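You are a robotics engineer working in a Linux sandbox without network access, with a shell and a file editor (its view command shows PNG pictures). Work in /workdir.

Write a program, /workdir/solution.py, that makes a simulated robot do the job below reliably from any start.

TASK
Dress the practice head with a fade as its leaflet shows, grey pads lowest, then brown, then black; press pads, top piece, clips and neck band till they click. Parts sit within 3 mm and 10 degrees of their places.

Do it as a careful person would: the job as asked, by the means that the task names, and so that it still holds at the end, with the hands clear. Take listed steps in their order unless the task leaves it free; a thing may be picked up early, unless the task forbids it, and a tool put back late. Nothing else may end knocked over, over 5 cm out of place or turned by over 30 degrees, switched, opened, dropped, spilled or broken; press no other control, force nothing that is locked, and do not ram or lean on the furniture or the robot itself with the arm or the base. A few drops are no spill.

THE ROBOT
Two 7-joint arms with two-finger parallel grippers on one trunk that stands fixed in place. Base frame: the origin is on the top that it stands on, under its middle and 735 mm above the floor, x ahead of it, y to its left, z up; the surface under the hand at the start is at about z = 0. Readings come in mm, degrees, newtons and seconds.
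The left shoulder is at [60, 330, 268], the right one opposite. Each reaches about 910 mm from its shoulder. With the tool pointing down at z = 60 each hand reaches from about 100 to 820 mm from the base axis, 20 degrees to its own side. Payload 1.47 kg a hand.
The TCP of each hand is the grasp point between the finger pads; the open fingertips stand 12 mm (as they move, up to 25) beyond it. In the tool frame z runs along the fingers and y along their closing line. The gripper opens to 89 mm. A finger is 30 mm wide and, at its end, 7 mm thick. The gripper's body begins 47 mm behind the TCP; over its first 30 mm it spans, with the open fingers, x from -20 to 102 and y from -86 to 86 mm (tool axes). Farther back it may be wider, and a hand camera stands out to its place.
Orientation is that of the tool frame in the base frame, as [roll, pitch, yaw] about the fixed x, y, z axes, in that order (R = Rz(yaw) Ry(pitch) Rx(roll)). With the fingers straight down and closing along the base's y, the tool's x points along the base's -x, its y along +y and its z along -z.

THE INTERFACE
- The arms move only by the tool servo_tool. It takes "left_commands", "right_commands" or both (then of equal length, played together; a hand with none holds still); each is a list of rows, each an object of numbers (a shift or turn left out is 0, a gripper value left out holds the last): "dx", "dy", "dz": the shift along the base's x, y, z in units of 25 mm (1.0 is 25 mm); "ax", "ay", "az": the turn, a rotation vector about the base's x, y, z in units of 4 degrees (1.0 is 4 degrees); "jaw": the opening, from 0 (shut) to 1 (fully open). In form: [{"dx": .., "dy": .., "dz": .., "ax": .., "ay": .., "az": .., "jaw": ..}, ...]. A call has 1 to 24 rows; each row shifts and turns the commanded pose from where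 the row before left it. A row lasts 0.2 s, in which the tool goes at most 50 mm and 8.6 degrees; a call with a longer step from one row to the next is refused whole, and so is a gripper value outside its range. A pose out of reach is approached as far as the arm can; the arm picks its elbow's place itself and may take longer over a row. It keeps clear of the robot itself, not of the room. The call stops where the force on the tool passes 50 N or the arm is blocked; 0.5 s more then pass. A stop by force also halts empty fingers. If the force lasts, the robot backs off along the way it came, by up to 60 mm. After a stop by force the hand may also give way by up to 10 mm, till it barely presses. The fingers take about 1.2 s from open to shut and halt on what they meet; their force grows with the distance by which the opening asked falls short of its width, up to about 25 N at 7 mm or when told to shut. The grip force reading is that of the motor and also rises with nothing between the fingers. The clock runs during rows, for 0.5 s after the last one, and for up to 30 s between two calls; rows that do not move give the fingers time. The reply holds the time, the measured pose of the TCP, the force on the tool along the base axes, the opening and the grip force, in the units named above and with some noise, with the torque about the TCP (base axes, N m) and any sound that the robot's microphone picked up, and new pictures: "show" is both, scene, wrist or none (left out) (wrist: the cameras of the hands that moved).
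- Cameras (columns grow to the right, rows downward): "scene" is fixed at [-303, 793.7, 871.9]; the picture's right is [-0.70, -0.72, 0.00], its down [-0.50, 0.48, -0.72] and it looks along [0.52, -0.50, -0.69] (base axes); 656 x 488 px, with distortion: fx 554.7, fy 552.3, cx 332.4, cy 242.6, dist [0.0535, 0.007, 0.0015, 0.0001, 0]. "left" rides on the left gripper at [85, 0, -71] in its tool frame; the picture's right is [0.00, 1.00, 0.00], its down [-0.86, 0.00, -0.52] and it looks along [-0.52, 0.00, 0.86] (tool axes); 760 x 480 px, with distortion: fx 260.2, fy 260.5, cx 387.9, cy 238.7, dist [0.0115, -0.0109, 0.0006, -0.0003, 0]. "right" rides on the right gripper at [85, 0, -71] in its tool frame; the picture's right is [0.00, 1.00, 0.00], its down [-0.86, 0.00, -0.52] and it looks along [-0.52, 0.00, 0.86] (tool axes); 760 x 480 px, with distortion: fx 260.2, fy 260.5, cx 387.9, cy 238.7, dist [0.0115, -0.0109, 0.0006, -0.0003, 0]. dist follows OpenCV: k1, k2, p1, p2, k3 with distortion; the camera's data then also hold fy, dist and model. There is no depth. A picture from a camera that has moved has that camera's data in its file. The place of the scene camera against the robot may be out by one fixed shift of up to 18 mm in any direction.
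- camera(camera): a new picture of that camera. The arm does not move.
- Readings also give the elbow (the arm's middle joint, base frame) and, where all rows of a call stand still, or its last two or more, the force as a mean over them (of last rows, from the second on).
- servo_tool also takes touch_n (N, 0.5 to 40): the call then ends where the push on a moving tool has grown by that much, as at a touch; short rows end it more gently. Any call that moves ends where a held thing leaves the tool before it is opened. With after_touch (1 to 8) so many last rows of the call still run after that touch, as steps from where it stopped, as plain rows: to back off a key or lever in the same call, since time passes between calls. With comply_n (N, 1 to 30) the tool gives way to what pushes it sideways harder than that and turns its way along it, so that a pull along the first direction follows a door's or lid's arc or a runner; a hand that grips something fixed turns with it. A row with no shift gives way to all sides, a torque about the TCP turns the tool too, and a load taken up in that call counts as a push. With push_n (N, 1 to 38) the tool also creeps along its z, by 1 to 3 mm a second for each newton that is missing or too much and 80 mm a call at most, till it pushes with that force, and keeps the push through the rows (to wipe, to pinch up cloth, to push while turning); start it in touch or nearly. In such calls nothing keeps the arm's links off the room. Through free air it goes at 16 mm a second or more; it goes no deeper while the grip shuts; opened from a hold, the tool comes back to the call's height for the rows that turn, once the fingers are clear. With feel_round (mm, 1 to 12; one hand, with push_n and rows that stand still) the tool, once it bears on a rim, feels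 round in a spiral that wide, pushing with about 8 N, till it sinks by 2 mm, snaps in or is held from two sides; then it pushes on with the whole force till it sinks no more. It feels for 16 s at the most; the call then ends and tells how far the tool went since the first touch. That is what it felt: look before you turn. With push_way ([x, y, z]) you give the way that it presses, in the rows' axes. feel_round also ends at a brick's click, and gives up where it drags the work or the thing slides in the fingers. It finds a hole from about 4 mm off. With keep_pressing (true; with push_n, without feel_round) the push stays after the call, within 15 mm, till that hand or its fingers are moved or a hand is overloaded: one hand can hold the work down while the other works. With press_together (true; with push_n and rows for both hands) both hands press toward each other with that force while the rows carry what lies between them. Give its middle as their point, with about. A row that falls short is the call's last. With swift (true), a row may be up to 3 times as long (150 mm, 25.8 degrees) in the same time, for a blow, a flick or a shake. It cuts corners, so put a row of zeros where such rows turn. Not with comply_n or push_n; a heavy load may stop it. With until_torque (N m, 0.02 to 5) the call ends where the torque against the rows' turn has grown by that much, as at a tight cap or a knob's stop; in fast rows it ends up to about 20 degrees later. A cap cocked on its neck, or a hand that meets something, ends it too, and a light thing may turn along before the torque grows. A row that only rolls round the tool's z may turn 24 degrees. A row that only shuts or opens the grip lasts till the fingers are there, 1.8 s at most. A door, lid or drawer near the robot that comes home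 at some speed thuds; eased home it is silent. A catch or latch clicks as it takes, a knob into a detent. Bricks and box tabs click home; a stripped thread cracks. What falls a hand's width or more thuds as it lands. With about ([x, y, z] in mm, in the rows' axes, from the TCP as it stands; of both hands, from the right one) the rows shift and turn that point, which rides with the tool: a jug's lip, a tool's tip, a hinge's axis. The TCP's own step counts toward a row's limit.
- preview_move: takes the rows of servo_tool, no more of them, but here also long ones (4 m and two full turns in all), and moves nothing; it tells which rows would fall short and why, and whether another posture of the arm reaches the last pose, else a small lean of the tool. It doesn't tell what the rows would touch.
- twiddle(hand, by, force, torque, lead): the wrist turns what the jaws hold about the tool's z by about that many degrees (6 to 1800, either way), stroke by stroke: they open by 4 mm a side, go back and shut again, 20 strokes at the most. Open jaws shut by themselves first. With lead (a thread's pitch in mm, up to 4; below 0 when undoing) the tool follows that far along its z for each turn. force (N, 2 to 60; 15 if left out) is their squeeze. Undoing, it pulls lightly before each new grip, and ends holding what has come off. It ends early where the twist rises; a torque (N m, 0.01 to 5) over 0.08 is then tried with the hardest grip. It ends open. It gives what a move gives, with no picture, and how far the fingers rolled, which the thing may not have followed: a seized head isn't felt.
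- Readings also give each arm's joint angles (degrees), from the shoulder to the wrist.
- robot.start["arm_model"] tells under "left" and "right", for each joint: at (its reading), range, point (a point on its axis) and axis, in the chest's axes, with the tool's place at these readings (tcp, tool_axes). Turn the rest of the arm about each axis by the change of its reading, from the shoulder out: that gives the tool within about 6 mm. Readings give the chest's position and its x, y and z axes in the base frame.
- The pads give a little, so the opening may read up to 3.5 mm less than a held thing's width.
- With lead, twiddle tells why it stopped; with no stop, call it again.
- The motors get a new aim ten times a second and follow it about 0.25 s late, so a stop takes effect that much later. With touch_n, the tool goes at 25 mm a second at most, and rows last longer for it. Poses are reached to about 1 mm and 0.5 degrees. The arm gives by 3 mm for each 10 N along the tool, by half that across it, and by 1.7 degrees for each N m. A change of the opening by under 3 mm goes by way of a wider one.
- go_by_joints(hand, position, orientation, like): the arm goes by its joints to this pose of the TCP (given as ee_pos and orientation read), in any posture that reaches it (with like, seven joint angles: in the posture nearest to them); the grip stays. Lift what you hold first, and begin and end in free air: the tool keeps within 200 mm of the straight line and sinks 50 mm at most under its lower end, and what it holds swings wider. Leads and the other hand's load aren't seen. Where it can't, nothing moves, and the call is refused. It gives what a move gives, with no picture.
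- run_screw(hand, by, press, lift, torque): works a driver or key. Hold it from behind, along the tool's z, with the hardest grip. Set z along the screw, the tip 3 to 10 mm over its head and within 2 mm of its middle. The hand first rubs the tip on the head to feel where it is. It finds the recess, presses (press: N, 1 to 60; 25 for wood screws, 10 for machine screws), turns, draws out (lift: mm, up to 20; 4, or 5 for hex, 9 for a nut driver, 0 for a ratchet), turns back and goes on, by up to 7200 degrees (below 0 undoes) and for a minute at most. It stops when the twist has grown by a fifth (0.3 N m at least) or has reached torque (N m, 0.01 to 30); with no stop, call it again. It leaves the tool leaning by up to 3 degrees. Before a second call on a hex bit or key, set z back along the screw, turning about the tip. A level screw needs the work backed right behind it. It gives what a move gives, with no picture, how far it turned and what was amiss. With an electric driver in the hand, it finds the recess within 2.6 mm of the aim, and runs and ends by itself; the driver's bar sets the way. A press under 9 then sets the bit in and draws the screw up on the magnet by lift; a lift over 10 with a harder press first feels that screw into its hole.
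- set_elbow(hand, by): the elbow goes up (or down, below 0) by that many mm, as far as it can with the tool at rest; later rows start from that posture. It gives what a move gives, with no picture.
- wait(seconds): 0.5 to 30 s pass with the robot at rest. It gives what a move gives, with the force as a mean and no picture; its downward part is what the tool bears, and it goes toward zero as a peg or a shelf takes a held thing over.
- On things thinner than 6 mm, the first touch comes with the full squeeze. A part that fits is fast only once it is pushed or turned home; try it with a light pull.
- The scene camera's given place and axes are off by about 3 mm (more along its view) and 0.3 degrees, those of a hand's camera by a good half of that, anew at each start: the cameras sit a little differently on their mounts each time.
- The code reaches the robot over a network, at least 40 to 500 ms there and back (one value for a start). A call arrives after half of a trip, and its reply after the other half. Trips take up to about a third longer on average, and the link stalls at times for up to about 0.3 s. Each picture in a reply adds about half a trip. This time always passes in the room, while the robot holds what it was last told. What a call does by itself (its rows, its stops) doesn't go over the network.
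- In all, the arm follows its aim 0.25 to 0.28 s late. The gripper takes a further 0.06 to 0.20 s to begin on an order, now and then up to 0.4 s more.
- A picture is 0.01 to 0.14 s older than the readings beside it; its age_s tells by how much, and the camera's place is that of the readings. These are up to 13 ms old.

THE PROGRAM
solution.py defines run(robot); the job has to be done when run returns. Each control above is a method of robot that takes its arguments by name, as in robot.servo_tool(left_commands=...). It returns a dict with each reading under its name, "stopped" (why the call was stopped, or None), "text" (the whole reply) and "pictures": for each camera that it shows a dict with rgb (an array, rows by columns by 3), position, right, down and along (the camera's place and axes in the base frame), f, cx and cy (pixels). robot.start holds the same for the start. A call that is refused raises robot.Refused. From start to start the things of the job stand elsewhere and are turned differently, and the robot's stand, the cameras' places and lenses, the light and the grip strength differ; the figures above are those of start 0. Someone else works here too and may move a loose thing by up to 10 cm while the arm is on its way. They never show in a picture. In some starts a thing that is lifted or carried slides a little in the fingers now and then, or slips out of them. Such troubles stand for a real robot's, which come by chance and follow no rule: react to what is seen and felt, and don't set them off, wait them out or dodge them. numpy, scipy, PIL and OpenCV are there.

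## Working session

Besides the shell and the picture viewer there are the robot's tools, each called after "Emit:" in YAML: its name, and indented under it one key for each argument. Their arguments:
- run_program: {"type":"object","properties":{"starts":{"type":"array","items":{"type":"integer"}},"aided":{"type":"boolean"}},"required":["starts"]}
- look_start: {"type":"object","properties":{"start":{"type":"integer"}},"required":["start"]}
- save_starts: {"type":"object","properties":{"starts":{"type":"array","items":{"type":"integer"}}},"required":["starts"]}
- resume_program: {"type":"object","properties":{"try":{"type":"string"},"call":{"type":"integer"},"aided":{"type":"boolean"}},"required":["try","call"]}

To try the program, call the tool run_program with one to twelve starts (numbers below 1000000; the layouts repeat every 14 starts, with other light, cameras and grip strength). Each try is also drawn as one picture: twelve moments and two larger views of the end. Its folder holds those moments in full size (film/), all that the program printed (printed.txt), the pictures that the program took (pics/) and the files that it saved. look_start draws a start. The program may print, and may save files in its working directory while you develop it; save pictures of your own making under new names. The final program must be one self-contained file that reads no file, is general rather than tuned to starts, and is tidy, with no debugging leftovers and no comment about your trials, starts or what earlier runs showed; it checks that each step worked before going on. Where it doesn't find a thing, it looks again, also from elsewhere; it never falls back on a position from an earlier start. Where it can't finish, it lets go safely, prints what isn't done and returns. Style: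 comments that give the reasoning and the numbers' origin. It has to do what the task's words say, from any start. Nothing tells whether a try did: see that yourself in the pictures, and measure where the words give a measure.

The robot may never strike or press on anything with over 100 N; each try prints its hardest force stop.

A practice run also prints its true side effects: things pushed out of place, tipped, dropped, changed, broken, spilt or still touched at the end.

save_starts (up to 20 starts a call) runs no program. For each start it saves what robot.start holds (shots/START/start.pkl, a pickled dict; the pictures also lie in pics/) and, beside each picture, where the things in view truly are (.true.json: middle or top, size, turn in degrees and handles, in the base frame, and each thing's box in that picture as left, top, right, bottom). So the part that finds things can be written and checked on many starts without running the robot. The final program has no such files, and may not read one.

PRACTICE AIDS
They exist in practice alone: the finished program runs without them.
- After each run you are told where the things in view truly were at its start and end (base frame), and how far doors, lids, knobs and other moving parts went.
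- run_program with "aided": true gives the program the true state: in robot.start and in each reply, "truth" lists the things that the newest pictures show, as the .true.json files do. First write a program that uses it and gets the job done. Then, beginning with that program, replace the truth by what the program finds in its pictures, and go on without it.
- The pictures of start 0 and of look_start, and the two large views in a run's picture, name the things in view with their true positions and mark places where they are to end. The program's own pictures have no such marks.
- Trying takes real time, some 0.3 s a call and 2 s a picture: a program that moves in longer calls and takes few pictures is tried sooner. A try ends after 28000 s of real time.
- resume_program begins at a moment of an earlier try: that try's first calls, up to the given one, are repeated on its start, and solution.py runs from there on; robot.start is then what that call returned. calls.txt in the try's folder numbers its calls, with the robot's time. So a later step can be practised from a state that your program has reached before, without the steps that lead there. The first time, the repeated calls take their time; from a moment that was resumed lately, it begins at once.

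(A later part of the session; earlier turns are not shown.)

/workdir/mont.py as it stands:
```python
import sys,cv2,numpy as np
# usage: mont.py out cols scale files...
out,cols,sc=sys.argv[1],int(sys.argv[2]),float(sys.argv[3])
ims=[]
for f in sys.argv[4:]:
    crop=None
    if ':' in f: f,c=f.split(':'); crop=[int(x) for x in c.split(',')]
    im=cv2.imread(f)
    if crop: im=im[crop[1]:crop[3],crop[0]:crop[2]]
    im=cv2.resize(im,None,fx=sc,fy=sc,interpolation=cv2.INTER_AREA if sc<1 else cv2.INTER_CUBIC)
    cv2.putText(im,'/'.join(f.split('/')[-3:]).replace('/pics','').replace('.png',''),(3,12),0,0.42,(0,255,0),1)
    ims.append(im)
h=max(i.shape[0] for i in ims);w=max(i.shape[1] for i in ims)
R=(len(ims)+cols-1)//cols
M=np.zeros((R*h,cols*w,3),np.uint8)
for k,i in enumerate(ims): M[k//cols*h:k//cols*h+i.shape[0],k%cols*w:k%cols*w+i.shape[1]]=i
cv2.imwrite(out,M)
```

View /workdir/v/a.jpg

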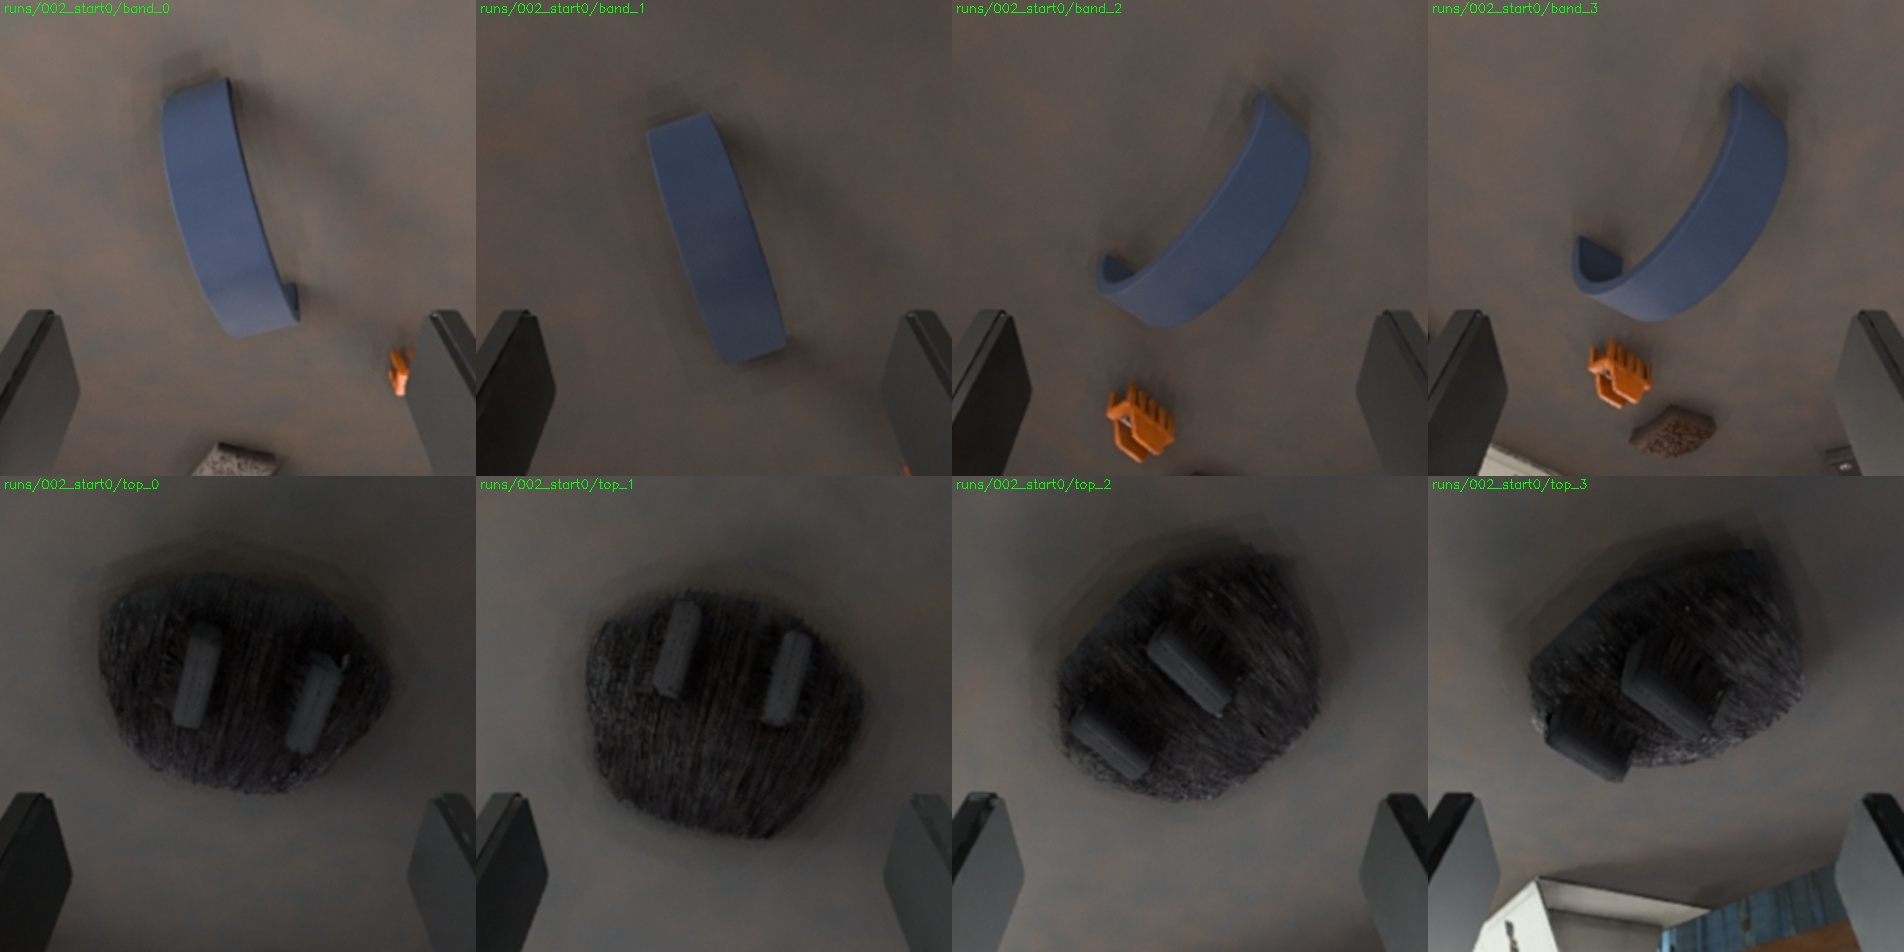

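View /workdir/v/b.jpg

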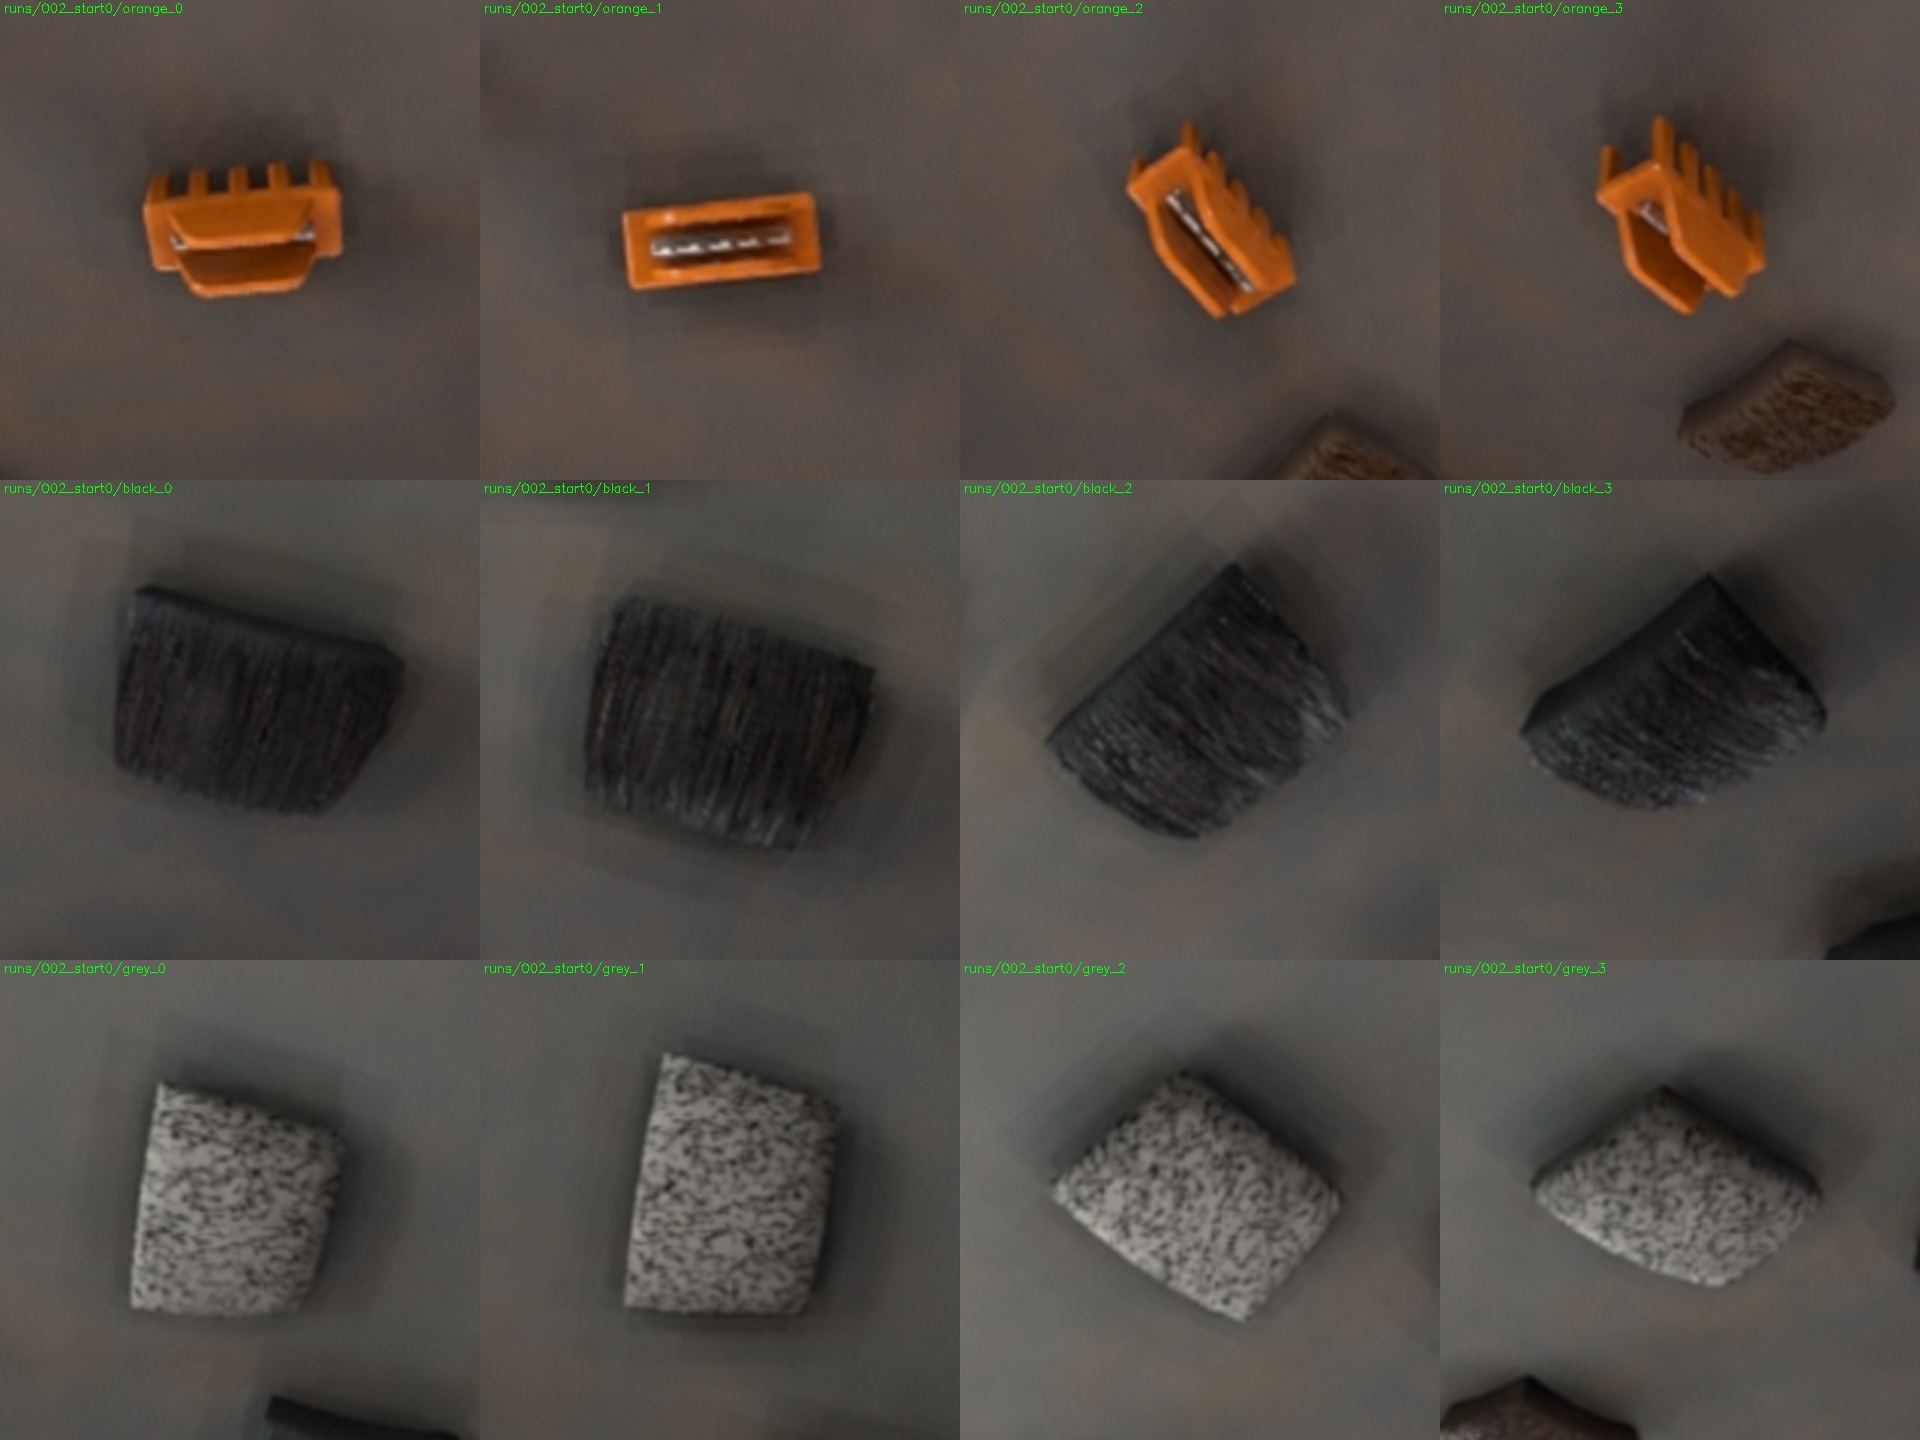

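View /workdir/v/c.jpg

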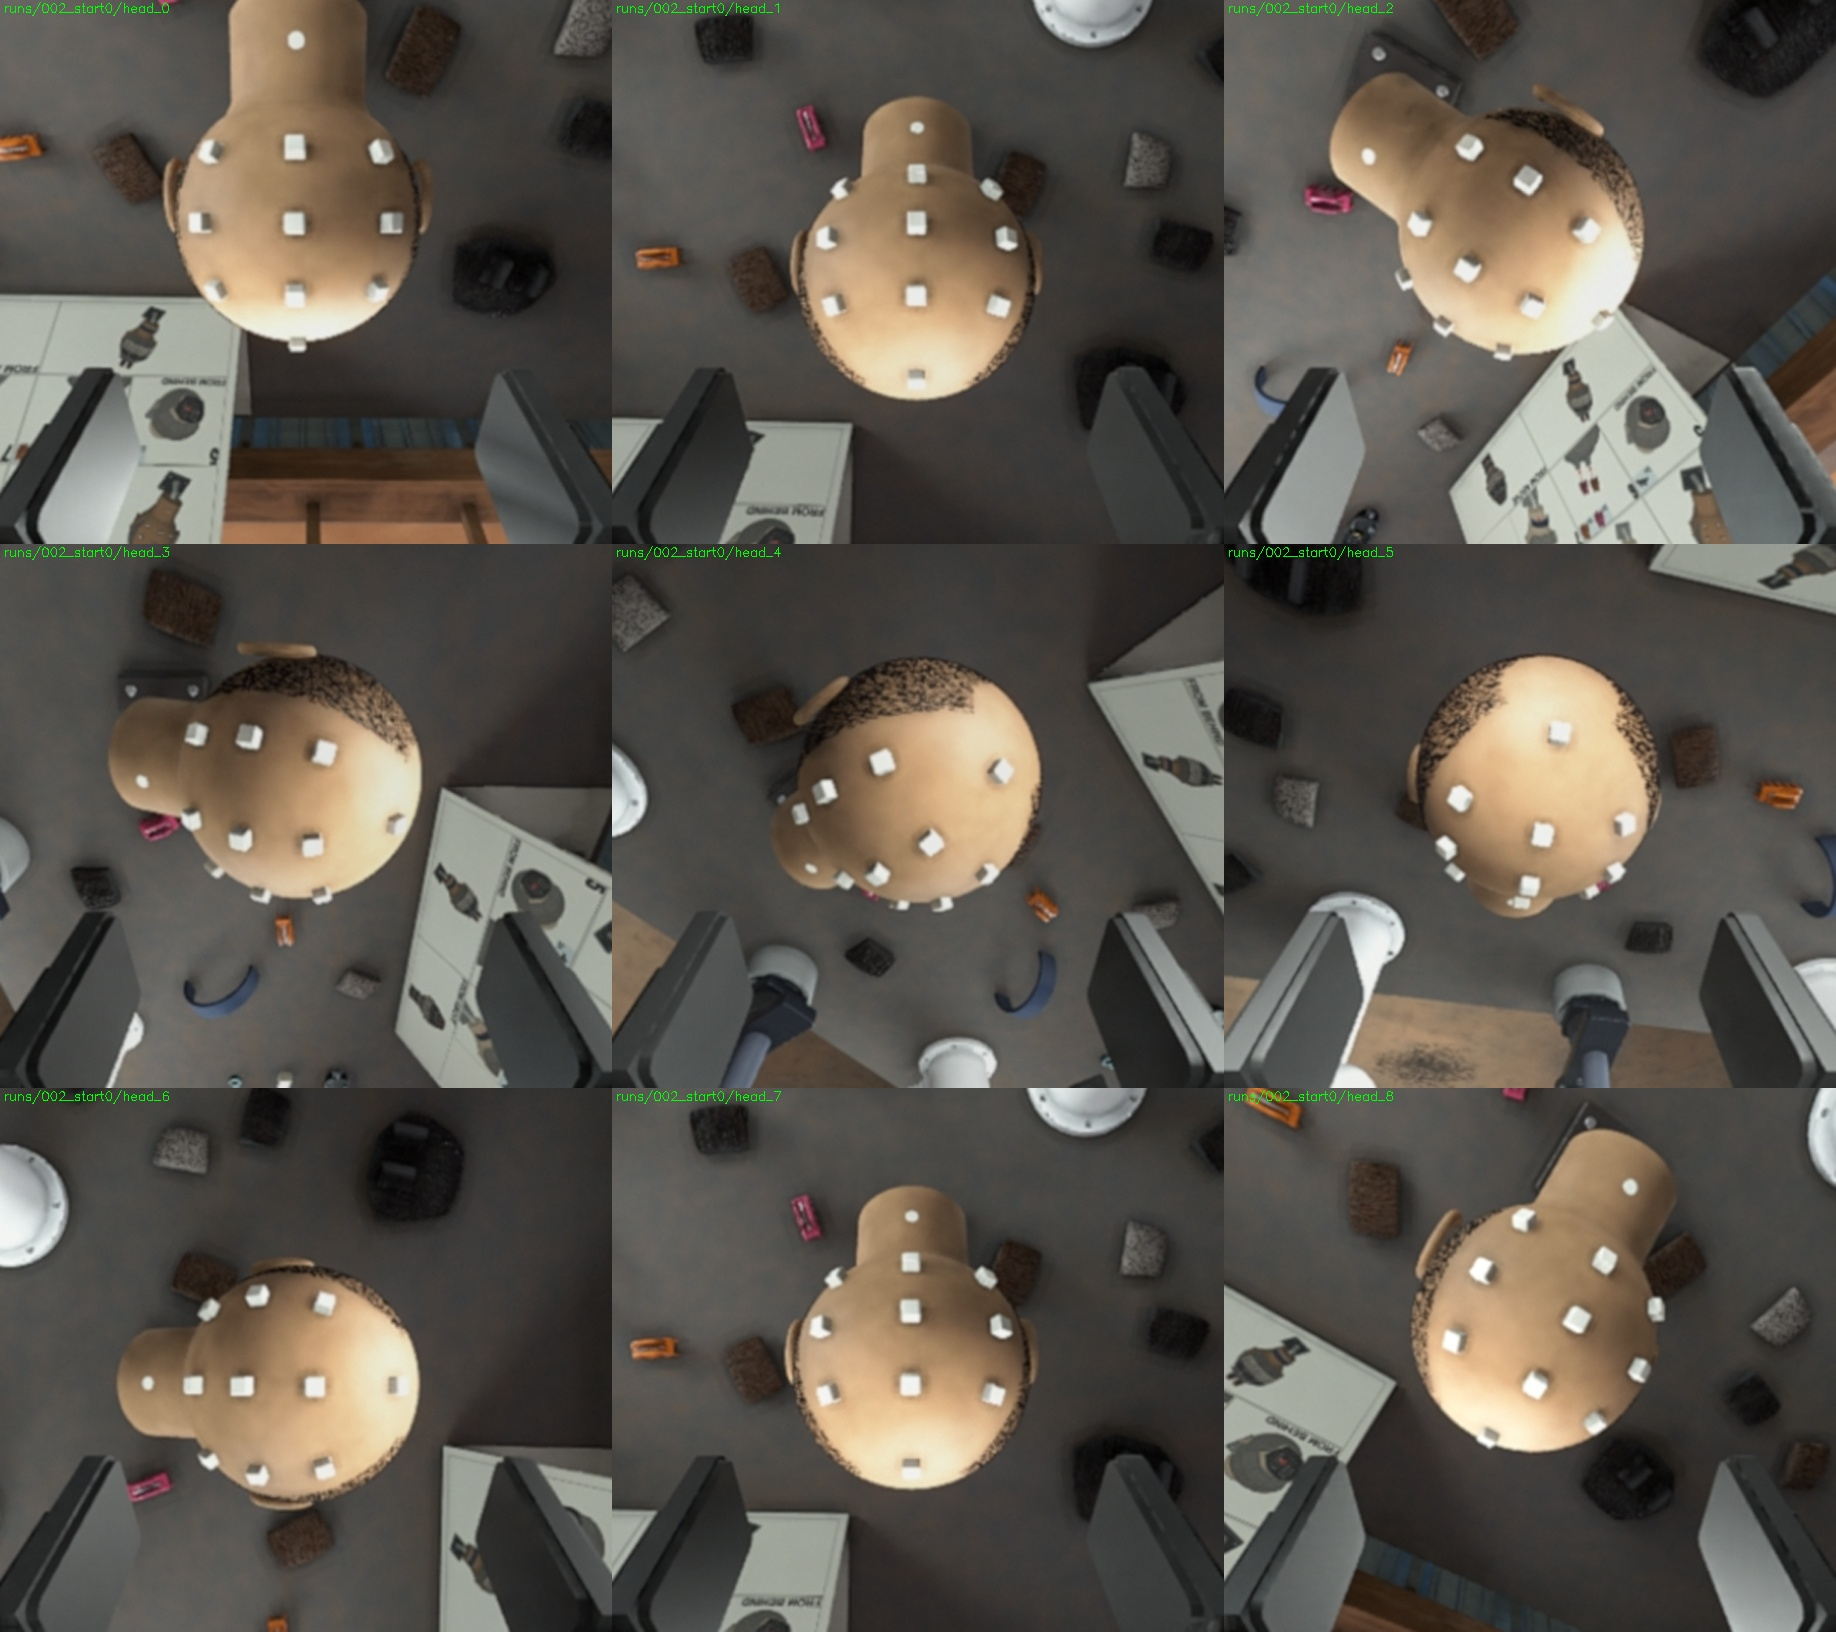

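```bash
cd /workdir; cat > geo.py <<'E'
import pickle,numpy as np,cv2,json
from scipy.spatial.transform import Rotation as Rot
from scipy.optimize import least_squares
np.set_printoptions(precision=2,suppress=True,linewidth=200)
def rx(a): return Rot.from_euler('x',a,degrees=True).as_matrix()
def ry(a): return Rot.from_euler('y',a,degrees=True).as_matrix()
def rz(a): return Rot.from_euler('z',a,degrees=True).as_matrix()
def rv(v): return Rot.from_rotvec(v,degrees=True).as_matrix()
def load(d):
    L={p['name']:p for p in pickle.load(open(d+'/log.pkl','rb'))}
    for n,p in L.items(): p['rgb']=cv2.imread(f'{d}/{n}.png')[...,::-1].copy()
    return L
def campose(P,cal=None):
    R=np.array([P['right'],P['down'],P['along']]).T; u,_,v=np.linalg.svd(R); R=u@v; p=np.array(P['position'],float)
    if cal is not None: p=p+R@cal[:3]; R=R@rv(cal[3:6])
    return p,R
def proj(P,X,cal=None):
    p,R=campose(P,cal); c=(np.asarray(X,float)-p)@R; x=c[...,0]/c[...,2]; y=c[...,1]/c[...,2]
    k1,k2,p1,p2,k3=P['dist']; r=x*x+y*y; g=1+r*(k1+r*(k2+r*k3))
    return np.stack([P['f']*(x*g+2*p1*x*y+p2*(r+2*x*x))+P['cx'],P['fy']*(y*g+p1*(r+2*y*y)+2*p2*x*y)+P['cy']],-1)
def rays(P,uv,cal=None):
    p,R=campose(P,cal); K=np.array([[P['f'],0,P['cx']],[0,P['fy'],P['cy']],[0,0,1.]])
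    n=cv2.undistortPoints(np.asarray(uv,float).reshape(-1,1,2),K,np.array(P['dist'],float)).reshape(-1,2)
    d=np.c_[n,np.ones(len(n))]@R.T
    return p,d/np.linalg.norm(d,axis=1)[:,None]
def tri(obs):
    A=np.zeros((3,3));b=np.zeros(3)
    for p,d in obs:
        d=d.ravel();M=np.eye(3)-np.outer(d,d);A+=M;b+=M@p
    return np.linalg.solve(A,b)
E
cat > t.py <<'E'
from geo import *
L=load('runs/002_start0')
def px(x,y): return (x%612/1.7+208-.2,y%544/1.7+70-.2)
a=[(210,150),(295,147),(382,151),(199,222),(294,223),(392,223),(215,291),(295,295),(377,291),(297,345),(296,40)]
b=[(209,1461),(193,1385),(208,1309),(257,1476),(241,1386),(257,1295),(324,1469),(315,1387),(324,1303),(400,1386),(148,1383)]
X=np.array([tri([rays(L['head_0'],px(*u)),rays(L['head_6'],px(*v))]) for u,v in zip(a,b)]);print(X)
r=least_squares(lambda c:np.linalg.norm(X[:10]-c[:3],axis=1)-c[3],[400,150,180,90]);print(r.x,r.fun)
D=X-r.x[:3]; D/=np.linalg.norm(D,axis=1)[:,None]
print(np.degrees(np.arctan2(D[:,0],D[:,2])))
for i in (0,3,6):
    n=np.cross(X[i]-X[i+1],X[i+2]-X[i+1]);n/=np.linalg.norm(n);print(n,np.degrees(np.arctan2(n[0],n[2])))
for t in (55,60,65):
    E=D@ry(t); print(t,np.degrees(np.arcsin(E[:,2])),np.degrees(np.arctan2(E[:,1],-E[:,0])))
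for i in range(14):
    s=pickle.load(open(f'shots/{i}/start.pkl','rb'))
    for h in ('left','right'):
        P=s['pictures'][h];p,R=campose(P);T=Rot.from_euler('xyz',s[h+'_orientation'],degrees=True).as_matrix()
        print(i,h,(p-s[h+'_ee_pos'])@T,(T.T@R)[:,2],P['rgb'].shape,P['f'],P['cx'],P['cy'],P['dist']*100,P['model'],np.round(s[h+'_joint angles']))
E
python3 t.py
```

```text
[[311.91  92.74 177.56]
 [305.63 144.44 196.56]
 [311.7  195.12 181.04]
 [347.38  87.55 202.25]
 [339.98 144.26 221.32]
 [347.29 200.67 203.9 ]
 [389.03  94.1  211.8 ]
 [383.17 144.06 225.71]
 [388.81 194.33 211.95]
 [436.47 144.13 205.04]
 [256.33 144.39 138.88]]
[375.33 145.04 133.47  93.87] [-0.58  0.15  0.04  0.03  0.84  0.16  0.58 -1.28 -0.21  0.27]
[-55.19 -47.84 -53.21 -22.11 -21.92 -21.7    9.93   4.86   9.75  40.51 -87.39]
[ 0.94 -0.01  0.34] 70.30399181087586
[ 0.93 -0.    0.37] 68.0297799974734
[0.92 0.   0.38] 67.43552322450724
55 [-16.6  -12.84 -15.33  10.16  13.08  10.69  36.49  39.86  36.77  75.5  -52.39] [-35.81  -0.38  33.57 -38.46  -0.49  37.01 -42.14  -0.79  41.08  -2.23  -0.51]
60 [-20.63 -17.84 -19.48   6.23   8.08   6.68  32.71  34.86  32.94  70.5  -57.39] [-36.81  -0.39  34.44 -38.02  -0.48  36.56 -39.87  -0.74  38.84  -1.67  -0.58]
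65 [-24.6  -22.84 -23.57   2.28   3.08   2.66  28.82  29.86  28.99  65.5  -62.39] [-38.08  -0.4   35.58 -37.79  -0.48  36.31 -38.    -0.7   36.99  -1.35  -0.67]
0 left [ 86.1  -0.1 -70.6] [-0.52 -0.    0.86] (480, 760, 3) 260.2 387.9 238.7 [ 1.15 -1.09  0.06 -0.03  0.  ] radial [-56. -37.  26. 116.  16.  98. 148.]
0 right [ 84.8  -0.2 -71.2] [-0.52 -0.    0.86] (480, 760, 3) 260.2 387.9 238.7 [ 1.15 -1.09  0.06 -0.03  0.  ] radial [  40.   -1.    4.   92.    0.   88. -135.]
1 left [ 86.1   0.9 -70.5] [-0.52 -0.    0.86] (480, 760, 3) 260.2 387.9 238.7 [ 1.15 -1.09  0.06 -0.03  0.  ] radial [-88. -10.  -0.  89.  -0. 101.  91.]
1 right [ 85.3  -0.2 -71.7] [-0.52 -0.    0.86] (480, 760, 3) 260.2 387.9 238.7 [ 1.15 -1.09  0.06 -0.03  0.  ] radial [  50.   -5.    5.   97.    0.   88. -126.]
2 left [ 86.   -0.5 -70.6] [-0.52 -0.    0.86] (480, 760, 3) 260.2 387.9 238.7 [ 1.15 -1.09  0.06 -0.03  0.  ] radial [  65.  -50.  -21.  113.  -18.  114. -136.]
2 right [ 85.   -0.1 -71.1] [-0.52 -0.    0.86] (480, 760, 3) 260.2 387.9 238.7 [ 1.15 -1.09  0.06 -0.03  0.  ] radial [  48.   -1.    5.   73.    0.  108. -128.]
3 left [ 85.9   0.6 -70.6] [-0.52  0.    0.86] (480, 760, 3) 260.2 387.9 238.7 [ 1.15 -1.09  0.06 -0.03  0.  ] radial [-53. -10.  18.  85.   3. 105. 146.]
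3 right [ 85.2  -0.1 -71.4] [-0.52  0.    0.86] (480, 760, 3) 260.2 387.9 238.7 [ 1.15 -1.09  0.06 -0.03  0.  ] radial [  51.   -3.    5.   95.    0.   88. -124.]
4 left [ 86.   -0.  -70.5] [-0.52  0.    0.86] (480, 760, 3) 260.2 387.9 238.7 [ 1.15 -1.09  0.06 -0.03  0.  ] radial [  58.  -37.  -20.  108.  -12.  107. -142.]
4 right [ 84.9  -0.2 -71.4] [-0.52  0.    0.86] (480, 760, 3) 260.2 387.9 238.7 [ 1.15 -1.09  0.06 -0.03  0.  ] radial [  42.  -11.    5.   87.    1.  104. -133.]
5 left [ 84.1   0.5 -70.5] [-0.52  0.    0.86] (480, 760, 3) 260.2 387.9 238.7 [ 1.15 -1.09  0.06 -0.03  0.  ] radial [  48.   -4.    3.   81.    0.  103. -128.]
5 right [ 85.2   0.1 -71.4] [-0.52  0.    0.86] (480, 760, 3) 260.2 387.9 238.7 [ 1.15 -1.09  0.06 -0.03  0.  ] radial [-57. -36.  22.  97.  14. 116. 148.]
6 left [ 86.28  -0.08 -70.65] [-0.52  0.    0.86] (480, 760, 3) 260.2 387.9 238.7 [ 1.15 -1.09  0.06 -0.03  0.  ] radial [-52. -41.  16. 121.  10.  99. 141.]
6 right [ 84.8  -0.2 -71.6] [-0.52  0.    0.86] (480, 760, 3) 260.2 387.9 238.7 [ 1.15 -1.09  0.06 -0.03  0.  ] radial [  47.   -6.    4.   84.    0.  101. -129.]
7 left [ 84.    0.5 -70.3] [-0.52 -0.    0.86] (480, 760, 3) 260.2 387.9 238.7 [ 1.15 -1.09  0.06 -0.03  0.  ] radial [  41.  -18.    5.  109.    2.   88. -134.]
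7 right [ 85.4    0.15 -71.4 ] [-0.52 -0.    0.86] (480, 760, 3) 260.2 387.9 238.7 [ 1.15 -1.09  0.06 -0.03  0.  ] radial [  68.  -35.  -25.   99.  -15.  113. -138.]
8 left [ 85.3  -0.9 -70.6] [-0.52  0.    0.86] (480, 760, 3) 260.2 387.9 238.7 [ 1.15 -1.09  0.06 -0.03  0.  ] radial [  51.  -42.  -17.  116.  -12.  104. -145.]
8 right [ 85.    0.1 -71.3] [-0.52  0.    0.86] (480, 760, 3) 260.2 387.9 238.7 [ 1.15 -1.09  0.06 -0.03  0.  ] radial [  34.   -8.    4.   88.    0.  100. -142.]
9 left [ 83.9  -0.2 -70.4] [-0.52 -0.    0.86] (480, 760, 3) 260.2 387.9 238.7 [ 1.15 -1.09  0.06 -0.03  0.  ] radial [  57.  -46.  -21.  121.  -15.  103. -141.]
9 right [ 85.1   0.4 -71.5] [-0.52 -0.    0.86] (480, 760, 3) 260.2 387.9 238.7 [ 1.15 -1.09  0.06 -0.03  0.  ] radial [  48.   -3.    4.   77.    0.  106. -128.]
10 left [ 85.    1.1 -70.6] [-0.52  0.    0.86] (480, 760, 3) 260.2 387.9 238.7 [ 1.15 -1.09  0.06 -0.03  0.  ] radial [  51.  -20.  -15.   96.   -5.  102. -144.]
10 right [ 85.2  -0.1 -71.5] [-0.52  0.    0.86] (480, 760, 3) 260.2 387.9 238.7 [ 1.15 -1.09  0.06 -0.03  0.  ] radial [  67.  -33.  -26.  110.  -14.  100. -137.]
11 left [ 85.4    1.15 -70.6 ] [-0.52 -0.    0.86] (480, 760, 3) 260.2 387.9 238.7 [ 1.15 -1.09  0.06 -0.03  0.  ] radial [  69.  -41.  -23.  101.  -17.  117. -136.]
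11 right [ 85.6  -0.2 -71.4] [-0.52  0.    0.86] (480, 760, 3) 260.2 387.9 238.7 [ 1.15 -1.09  0.06 -0.03  0.  ] radial [  43.   -9.    5.   84.    1.  105. -132.]
12 left [ 85.6   1.  -70.6] [-0.52  0.    0.86] (480, 760, 3) 260.2 387.9 238.7 [ 1.15 -1.09  0.06 -0.03  0.  ] radial [  75.  -48.  -27.  114.  -21.  109. -131.]
12 right [ 85.   -0.  -71.5] [-0.52  0.    0.86] (480, 760, 3) 260.2 387.9 238.7 [ 1.15 -1.09  0.06 -0.03  0.  ] radial [  44.   -7.    4.   80.    1.  108. -132.]
13 left [ 84.4  -0.4 -70.7] [-0.52 -0.    0.86] (480, 760, 3) 260.2 387.9 238.7 [ 1.15 -1.09  0.06 -0.03  0.  ] radial [-52. -27.  20. 106.   9. 100. 147.]
13 right [ 85.2   0.3 -71.2] [-0.52 -0.    0.86] (480, 760, 3) 260.2 387.9 238.7 [ 1.15 -1.09  0.06 -0.03  0.  ] radial [  53.    1.    4.   84.   -0.   95. -123.]
```

```bash
cd /workdir; cat > t.py <<'E'
from geo import *
L=load('runs/002_start0')
R0=np.array([[0,1,0],[-.856,0,-.517],[-.517,0,.856]]).T
for n,P in list(L.items())[::2]:
    p,R=campose(P);t,T=P['tool']
    print(n,P['hand'],t,(p-t)@T,p-t-T@[85,0,-71],Rot.from_matrix(T.T@R@R0.T).as_rotvec(degrees=True),P['age_s'])
print(L['head_0']['truth'])
E
python3 t.py | cut -c1-400; python3 mont.py v/a.jpg 4 0.62 shots/{1,2,3,4,5,6,7,8}/pics/000_{left,right}.png
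```

```text
leaf_all right [ 506.8 -139.3  264.1] [ 84.92  -0.13 -70.74] [ 0.17 -0.13 -0.21] [ 0.05 -0.13  0.  ] 0.091
leaf_1 right [639.2 -87.9 254.1] [ 84.78  -0.01 -71.26] [ 0.1  -0.01  0.33] [ 0.03  0.04 -0.07] 0.063
leaf_3 right [ 638.5 -287.2  252. ] [ 84.85  -0.66 -71.02] [ 0.13 -0.66  0.07] [ 0.16  0.02 -0.08] 0.075
leaf_5 right [ 584.4 -189.4  179.6] [ 84.73  -0.16 -71.2 ] [ 0.17 -0.16  0.29] [-0.05 -0.   -0.1 ] 0.069
leaf_7 right [583.9   9.9 179. ] [ 84.77  -0.21 -71.11] [ 0.17 -0.21  0.19] [-0.01  0.01 -0.03] 0.077
leaf_9 right [542.1 -85.2 120.1] [ 84.34  -1.01 -70.73] [ 0.71 -1.01  0.  ] [0.13 0.   0.15] 0.08
leaf_11 right [ 543.9 -287.5  119.1] [ 84.59  -0.34 -71.05] [ 0.35 -0.34  0.21] [-0.01 -0.05 -0.06] 0.084
band_1 right [ 291.7 -229.    93.9] [ 85.28  -0.24 -71.3 ] [-0.09 -0.24  0.4 ] [-0.    0.03  0.03] 0.065
band_3 right [ 246.8 -244.   100.3] [ 84.84  -0.21 -71.62] [ 0.19 -0.09  0.64] [0.03 0.08 0.07] 0.088
orange_1 right [ 385.4 -124.3   80. ] [ 85.16  -0.16 -71.4 ] [ 0.07 -0.16  0.43] [ 0.08 -0.1   0.11] 0.08
orange_3 right [ 336.8 -148.9   85.4] [ 84.72  -0.4  -71.42] [ 0.41 -0.09  0.49] [0.03 0.07 0.07] 0.062
brown_1 right [375.1 -27.3  90.4] [ 84.99  -0.21 -71.47] [ 0.04 -0.21  0.46] [0.04 0.01 0.05] 0.079
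brown_3 right [358.3 -46.8  79.1] [ 84.75  -0.05 -71.47] [0.08 0.04 0.53] [0.05 0.08 0.09] 0.068
top_1 left [528.9 364.   99.3] [ 85.99   0.17 -70.02] [-1.36  0.17 -0.33] [-0.02  0.05  0.05] 0.079
top_3 left [478.3 391.7  99.1] [ 85.79  -1.12 -70.78] [-1.31  0.01 -0.48] [ 0.12  0.02 -0.12] 0.085
black_1 left [370.1 421.1  79.9] [ 85.95   0.22 -70.08] [-1.29  0.22 -0.3 ] [0.01 0.02 0.05] 0.082
black_3 left [320.1 448.   82.4] [ 85.43  -0.94 -70.87] [-0.99 -0.16 -0.26] [ 0.07 -0.01  0.  ] 0.088
grey_1 left [284.9 388.1  78.4] [ 85.69  -0.22 -70.15] [-1.03 -0.21 -0.37] [-0.01  0.03  0.06] 0.072
grey_3 left [231.2 417.4  80.1] [ 85.27  -1.11 -70.62] [-1.02 -0.45 -0.45] [0.05 0.08 0.05] 0.088
head_1 left [414.8 146.5 375.2] [ 86.49  -0.24 -70.02] [-1.78 -0.25 -0.08] [0.01 0.   0.04] 0.077
head_3 left [380.6 199.  372. ] [ 84.6   -0.92 -70.7 ] [-0.92 -0.4  -0.3 ] [ 0.02  0.02 -0.02] 0.094
head_5 left [429.3 159.8 372.4] [ 83.97   0.05 -70.55] [-1.   -0.23 -0.45] [-0.03 -0.05 -0.03] 0.086
head_7 left [415.2 148.8 374.3] [ 85.83   0.26 -70.19] [-1.13  0.26 -0.27] [0.05 0.05 0.07] 0.064
[{'name': 'stubble pad', 'centre': [247.0, 390.0, 7.0], 'size': [60.0, 43.0, 15.0], 'yaw': 170.0, 'tilt': 1, 'foot_top_z': [-1.0, 16.0]}, {'name': 'stubble pad', 'centre': [187.0, 598.0, 7.0], 'size': [60.0, 43.0, 15.0], 'yaw': -143.0, 'tilt': 1, 'foot_top_z': [-1.0, 16.0]}, {'name': 'stubble pad', 'centre': [451.0, -234.0, 7.0], 'size': [60.0, 43.0, 15.0], 'yaw': -28.0, 'tilt': 1, 'foot_top_z': [
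```

View /workdir/v/a.jpg

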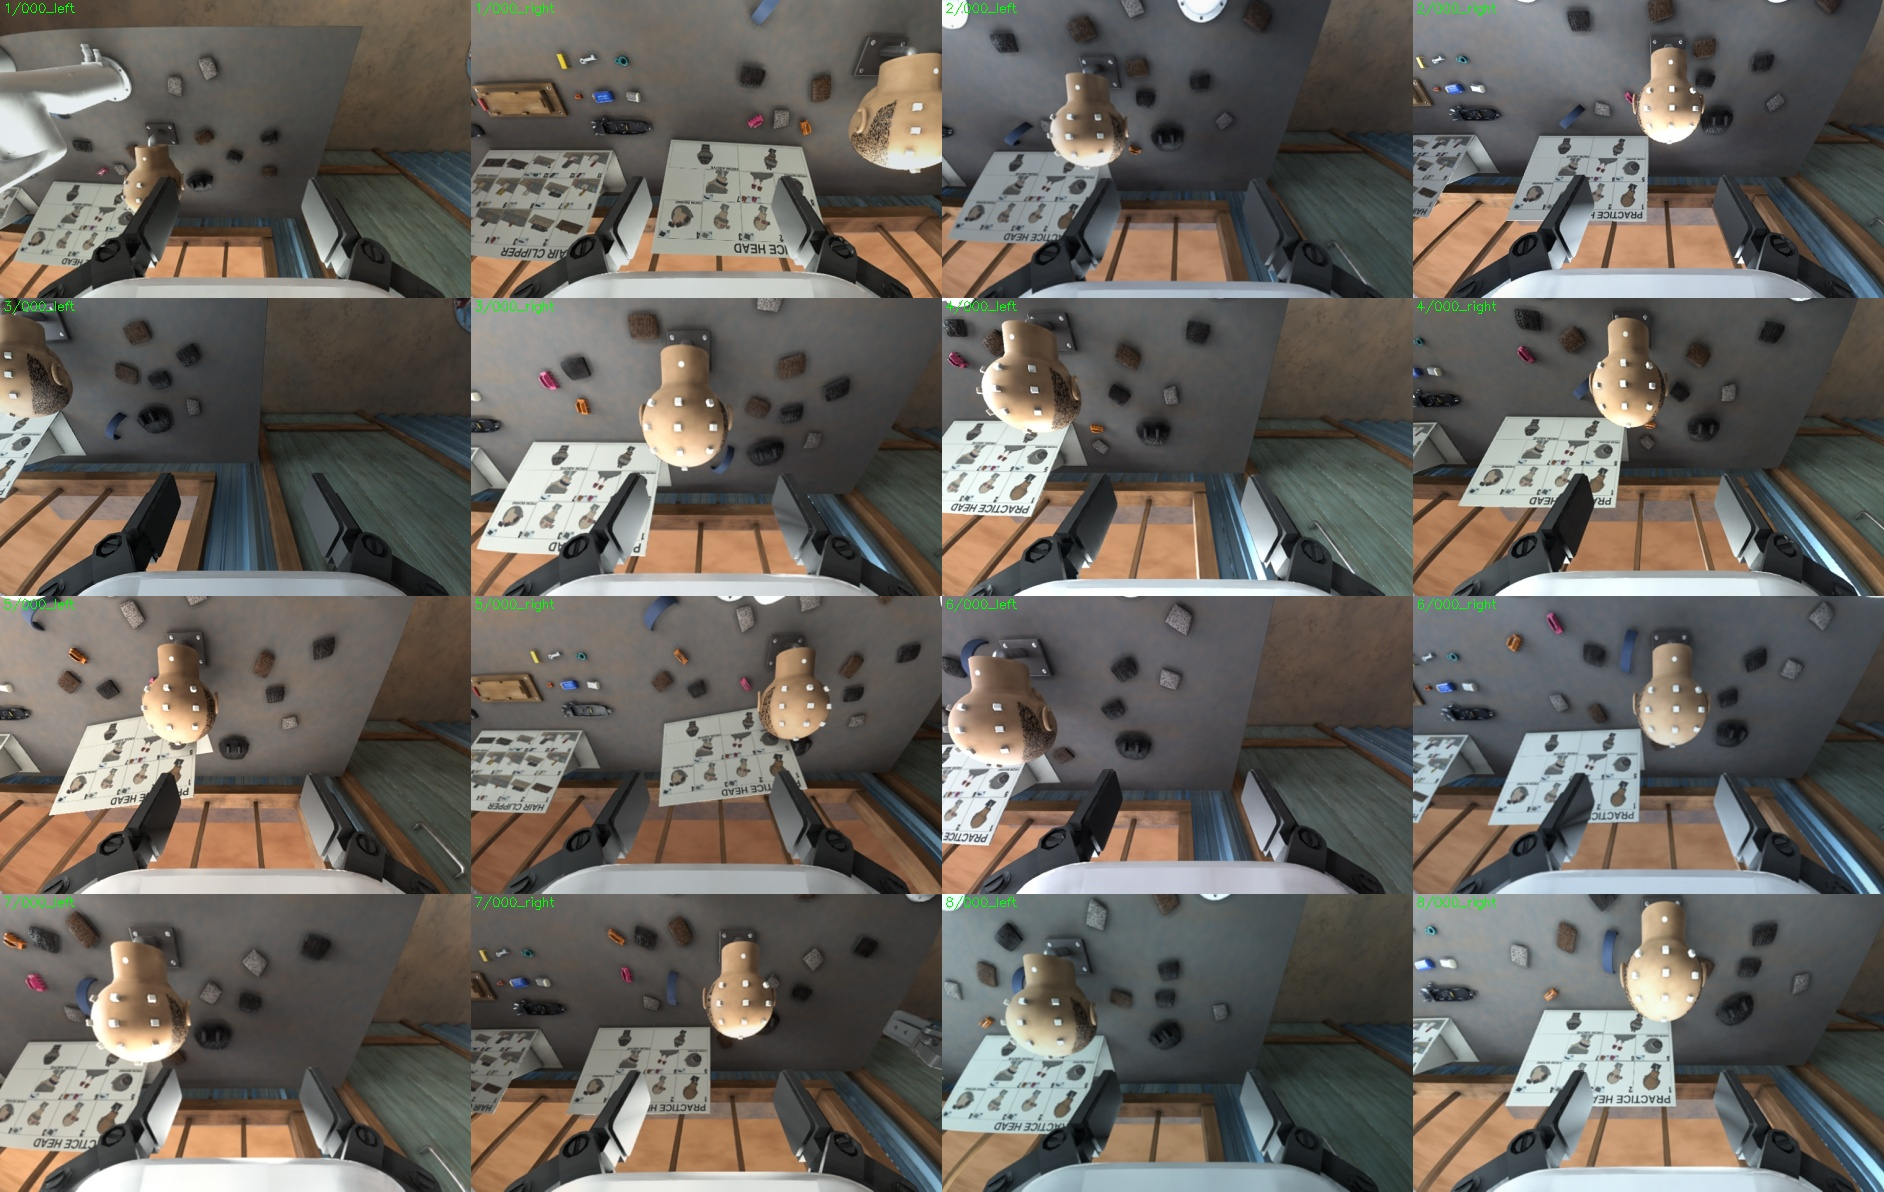

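```bash
cd /workdir; cat > headfit0.py <<'E'
from geo import *
from scipy.ndimage import map_coordinates,gaussian_filter1d
import sys
L=load('runs/002_start0')
V=[L[f'head_{i}'] for i in range(9)]
for P in V:
    f=P['rgb'].astype(float); P['feat']=(f[...,0]-f[...,2])/(f[...,0]+f[...,2]+10); P['lin']=(f[...,0]-f[...,2])/100;P['blue']=f[...,2]
# params
names='cx cy cz yaw tilt R e0 e1 e2 et az h w'.split()
x0=np.array([375.3,144.2,133.5,0,65,88,-23,3,30,66,37,6,5]+[0]*6,float)
def frame(x,el,az):
    return rz(x[3])@ry(x[4])@rz(-az)@ry(el-90)
def studs(x):
    out=[]
    for el,az in [(x[6+i],j*x[10]) for i in range(3) for j in (-1,0,1)]+[(x[9],0)]:
        F=frame(x,el,az); out.append(np.array([[a*x[12],b*x[12],z] for z in (x[5]-.3,x[5]+x[11]) for a,b in((1,1),(1,-1),(-1,-1),(-1,1))])@F.T+x[:3])
    return np.array(out)
def rim(x,P,th):
    p,R=campose(P,x[13:]); d=x[:3]-p; D=np.linalg.norm(d); d=d/D; a=np.cross(d,[0,1,.1]);a/=np.linalg.norm(a);b=np.cross(d,a)
    return x[:3]-d*x[5]**2/D+x[5]*np.sqrt(1-(x[5]/D)**2)*(np.outer(np.cos(th),a)+np.outer(np.sin(th),b))
def edge(img,uv,n,Lr,sign):
    t=np.arange(-Lr,Lr+.01,.25); q=uv[:,None]+n[:,None]*t[None,:,None]
    g=sign*gaussian_filter1d(map_coordinates(img,[q[...,1],q[...,0]],order=1),2,axis=1,order=1,mode='nearest')*4
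    k=g.argmax(1); return t[k],g.max(1)*((k>0)&(k<len(t)-1))
x=x0.copy()
for it,Lr in enumerate((7,5,4,3,3,3)):
    O=[]
    for P in V:
        th=np.linspace(0,2*np.pi,150,endpoint=False); X=rim(x,P,th); uv=proj(P,X,x[13:]); n=uv-uv.mean(0); n/=np.linalg.norm(n,axis=1)[:,None]
        H=(X-x[:3])@(rz(x[3])@ry(x[4]))/x[5]
        t,g=edge(P['lin'],uv,n,Lr,-1); ok=(g>.08)&(abs(H[:,1])<.4)&(H[:,2]>0)&(H[:,0]<.3)|((g>.08)&(H[:,0]<-.6)&(H[:,2]>-.3))
        o=[(th[ok],(uv+n*t[:,None])[ok],n[ok])]
        S=studs(x); rows=[]
        for k in range(10):
            u=proj(P,S[k],x[13:]); c=S[k].mean(0); nn=(c-x[:3]);v=P['position']-c
            if nn@v/np.linalg.norm(nn)/np.linalg.norm(v)<.45: continue
            hull=cv2.convexHull(u.astype(np.float32),returnPoints=False).ravel()
            for a,b in zip(hull,np.roll(hull,-1)):
                e=u[b]-u[a]; l=np.linalg.norm(e)
                if l<5: continue
                n=np.array([e[1],-e[0]])/l
                if n@(u[a]-u.mean(0))<0:n=-n
                for s in(.3,.5,.7):
                    q=u[a]+e*s; t,g=edge(P['lin'],q[None],n[None],min(Lr,5),1)
                    if g[0]>.06: rows.append([k,a,b,s,*(q+n*t[0]),*n])
        o.append(np.array(rows)); O.append(o)
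    def res(x):
        S=studs(x); r=[]
        for P,((th,q,n),rows) in zip(V,O):
            r.append(((proj(P,rim(x,P,th),x[13:])-q)*n).sum(1))
            k,a,b=rows[:,:3].astype(int).T; X=S[k,a]+(S[k,b]-S[k,a])*rows[:,3:4]
            r.append(((proj(P,X,x[13:])-rows[:,4:6])*rows[:,6:]).sum(1))
        r.append(x[13:16]/2*.3); r.append(x[16:]/.2*.3)
        return np.concatenate(r)
    s=least_squares(res,x,loss='soft_l1',f_scale=.3); x=s.x; print(x,np.median(abs(s.fun)),len(s.fun))
print(np.sqrt(np.diag(np.linalg.inv(s.jac.T@s.jac)))*.3)
ims=[]
for P in V[0],V[3]:
    im=cv2.resize(P['rgb'][...,::-1],None,fx=5,fy=5,interpolation=cv2.INTER_CUBIC)
    for u in np.r_[proj(P,studs(x).reshape(-1,3),x[13:]),proj(P,rim(x,P,np.linspace(0,6.3,150)),x[13:])]: cv2.circle(im,tuple(((u+.5)*5-.5).round().astype(int)),1,(0,0,255),-1)
    ims.append(im[550:1450,1500:2400])
cv2.imwrite('v/a.jpg',np.hstack(ims))
E
python3 headfit0.py
```

```text
[374.15 144.72 133.79  -0.4   67.86  88.99 -26.46   0.12  27.1   63.78  37.71   6.77   5.68  -0.1   -0.81  -0.01   0.03  -0.05   0.3 ] 0.22968241041313786 925
[374.18 144.74 134.12  -0.31  67.87  88.57 -26.4    0.13  27.07  63.72  37.61   6.91   5.62  -0.32  -0.73   1.26   0.05  -0.01   0.24] 0.2510391885458487 1016
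[374.2  144.75 134.19  -0.37  67.89  88.47 -26.41   0.11  27.05  63.62  37.6    6.95   5.59  -0.4   -0.85   1.54   0.03   0.01   0.31] 0.25185059902194507 1033
[374.22 144.75 134.35  -0.31  67.86  88.33 -26.4    0.12  27.07  63.66  37.61   6.91   5.59  -0.3   -0.75   1.95   0.05  -0.01   0.24] 0.25072077515641156 1041
[374.17 144.75 134.29  -0.32  67.89  88.39 -26.38   0.14  27.07  63.64  37.59   6.94   5.59  -0.27  -0.72   1.81   0.05  -0.02   0.25] 0.25162078320689896 1034
[374.19 144.74 134.24  -0.29  67.88  88.46 -26.4    0.12  27.08  63.67  37.61   6.93   5.59  -0.35  -0.67   1.55   0.06  -0.     0.22] 0.24942018694104567 1034
[0.09 0.04 0.58 0.14 0.09 0.57 0.11 0.08 0.08 0.12 0.06 0.08 0.04 0.3  0.3  1.61 0.06 0.06 0.14]
```

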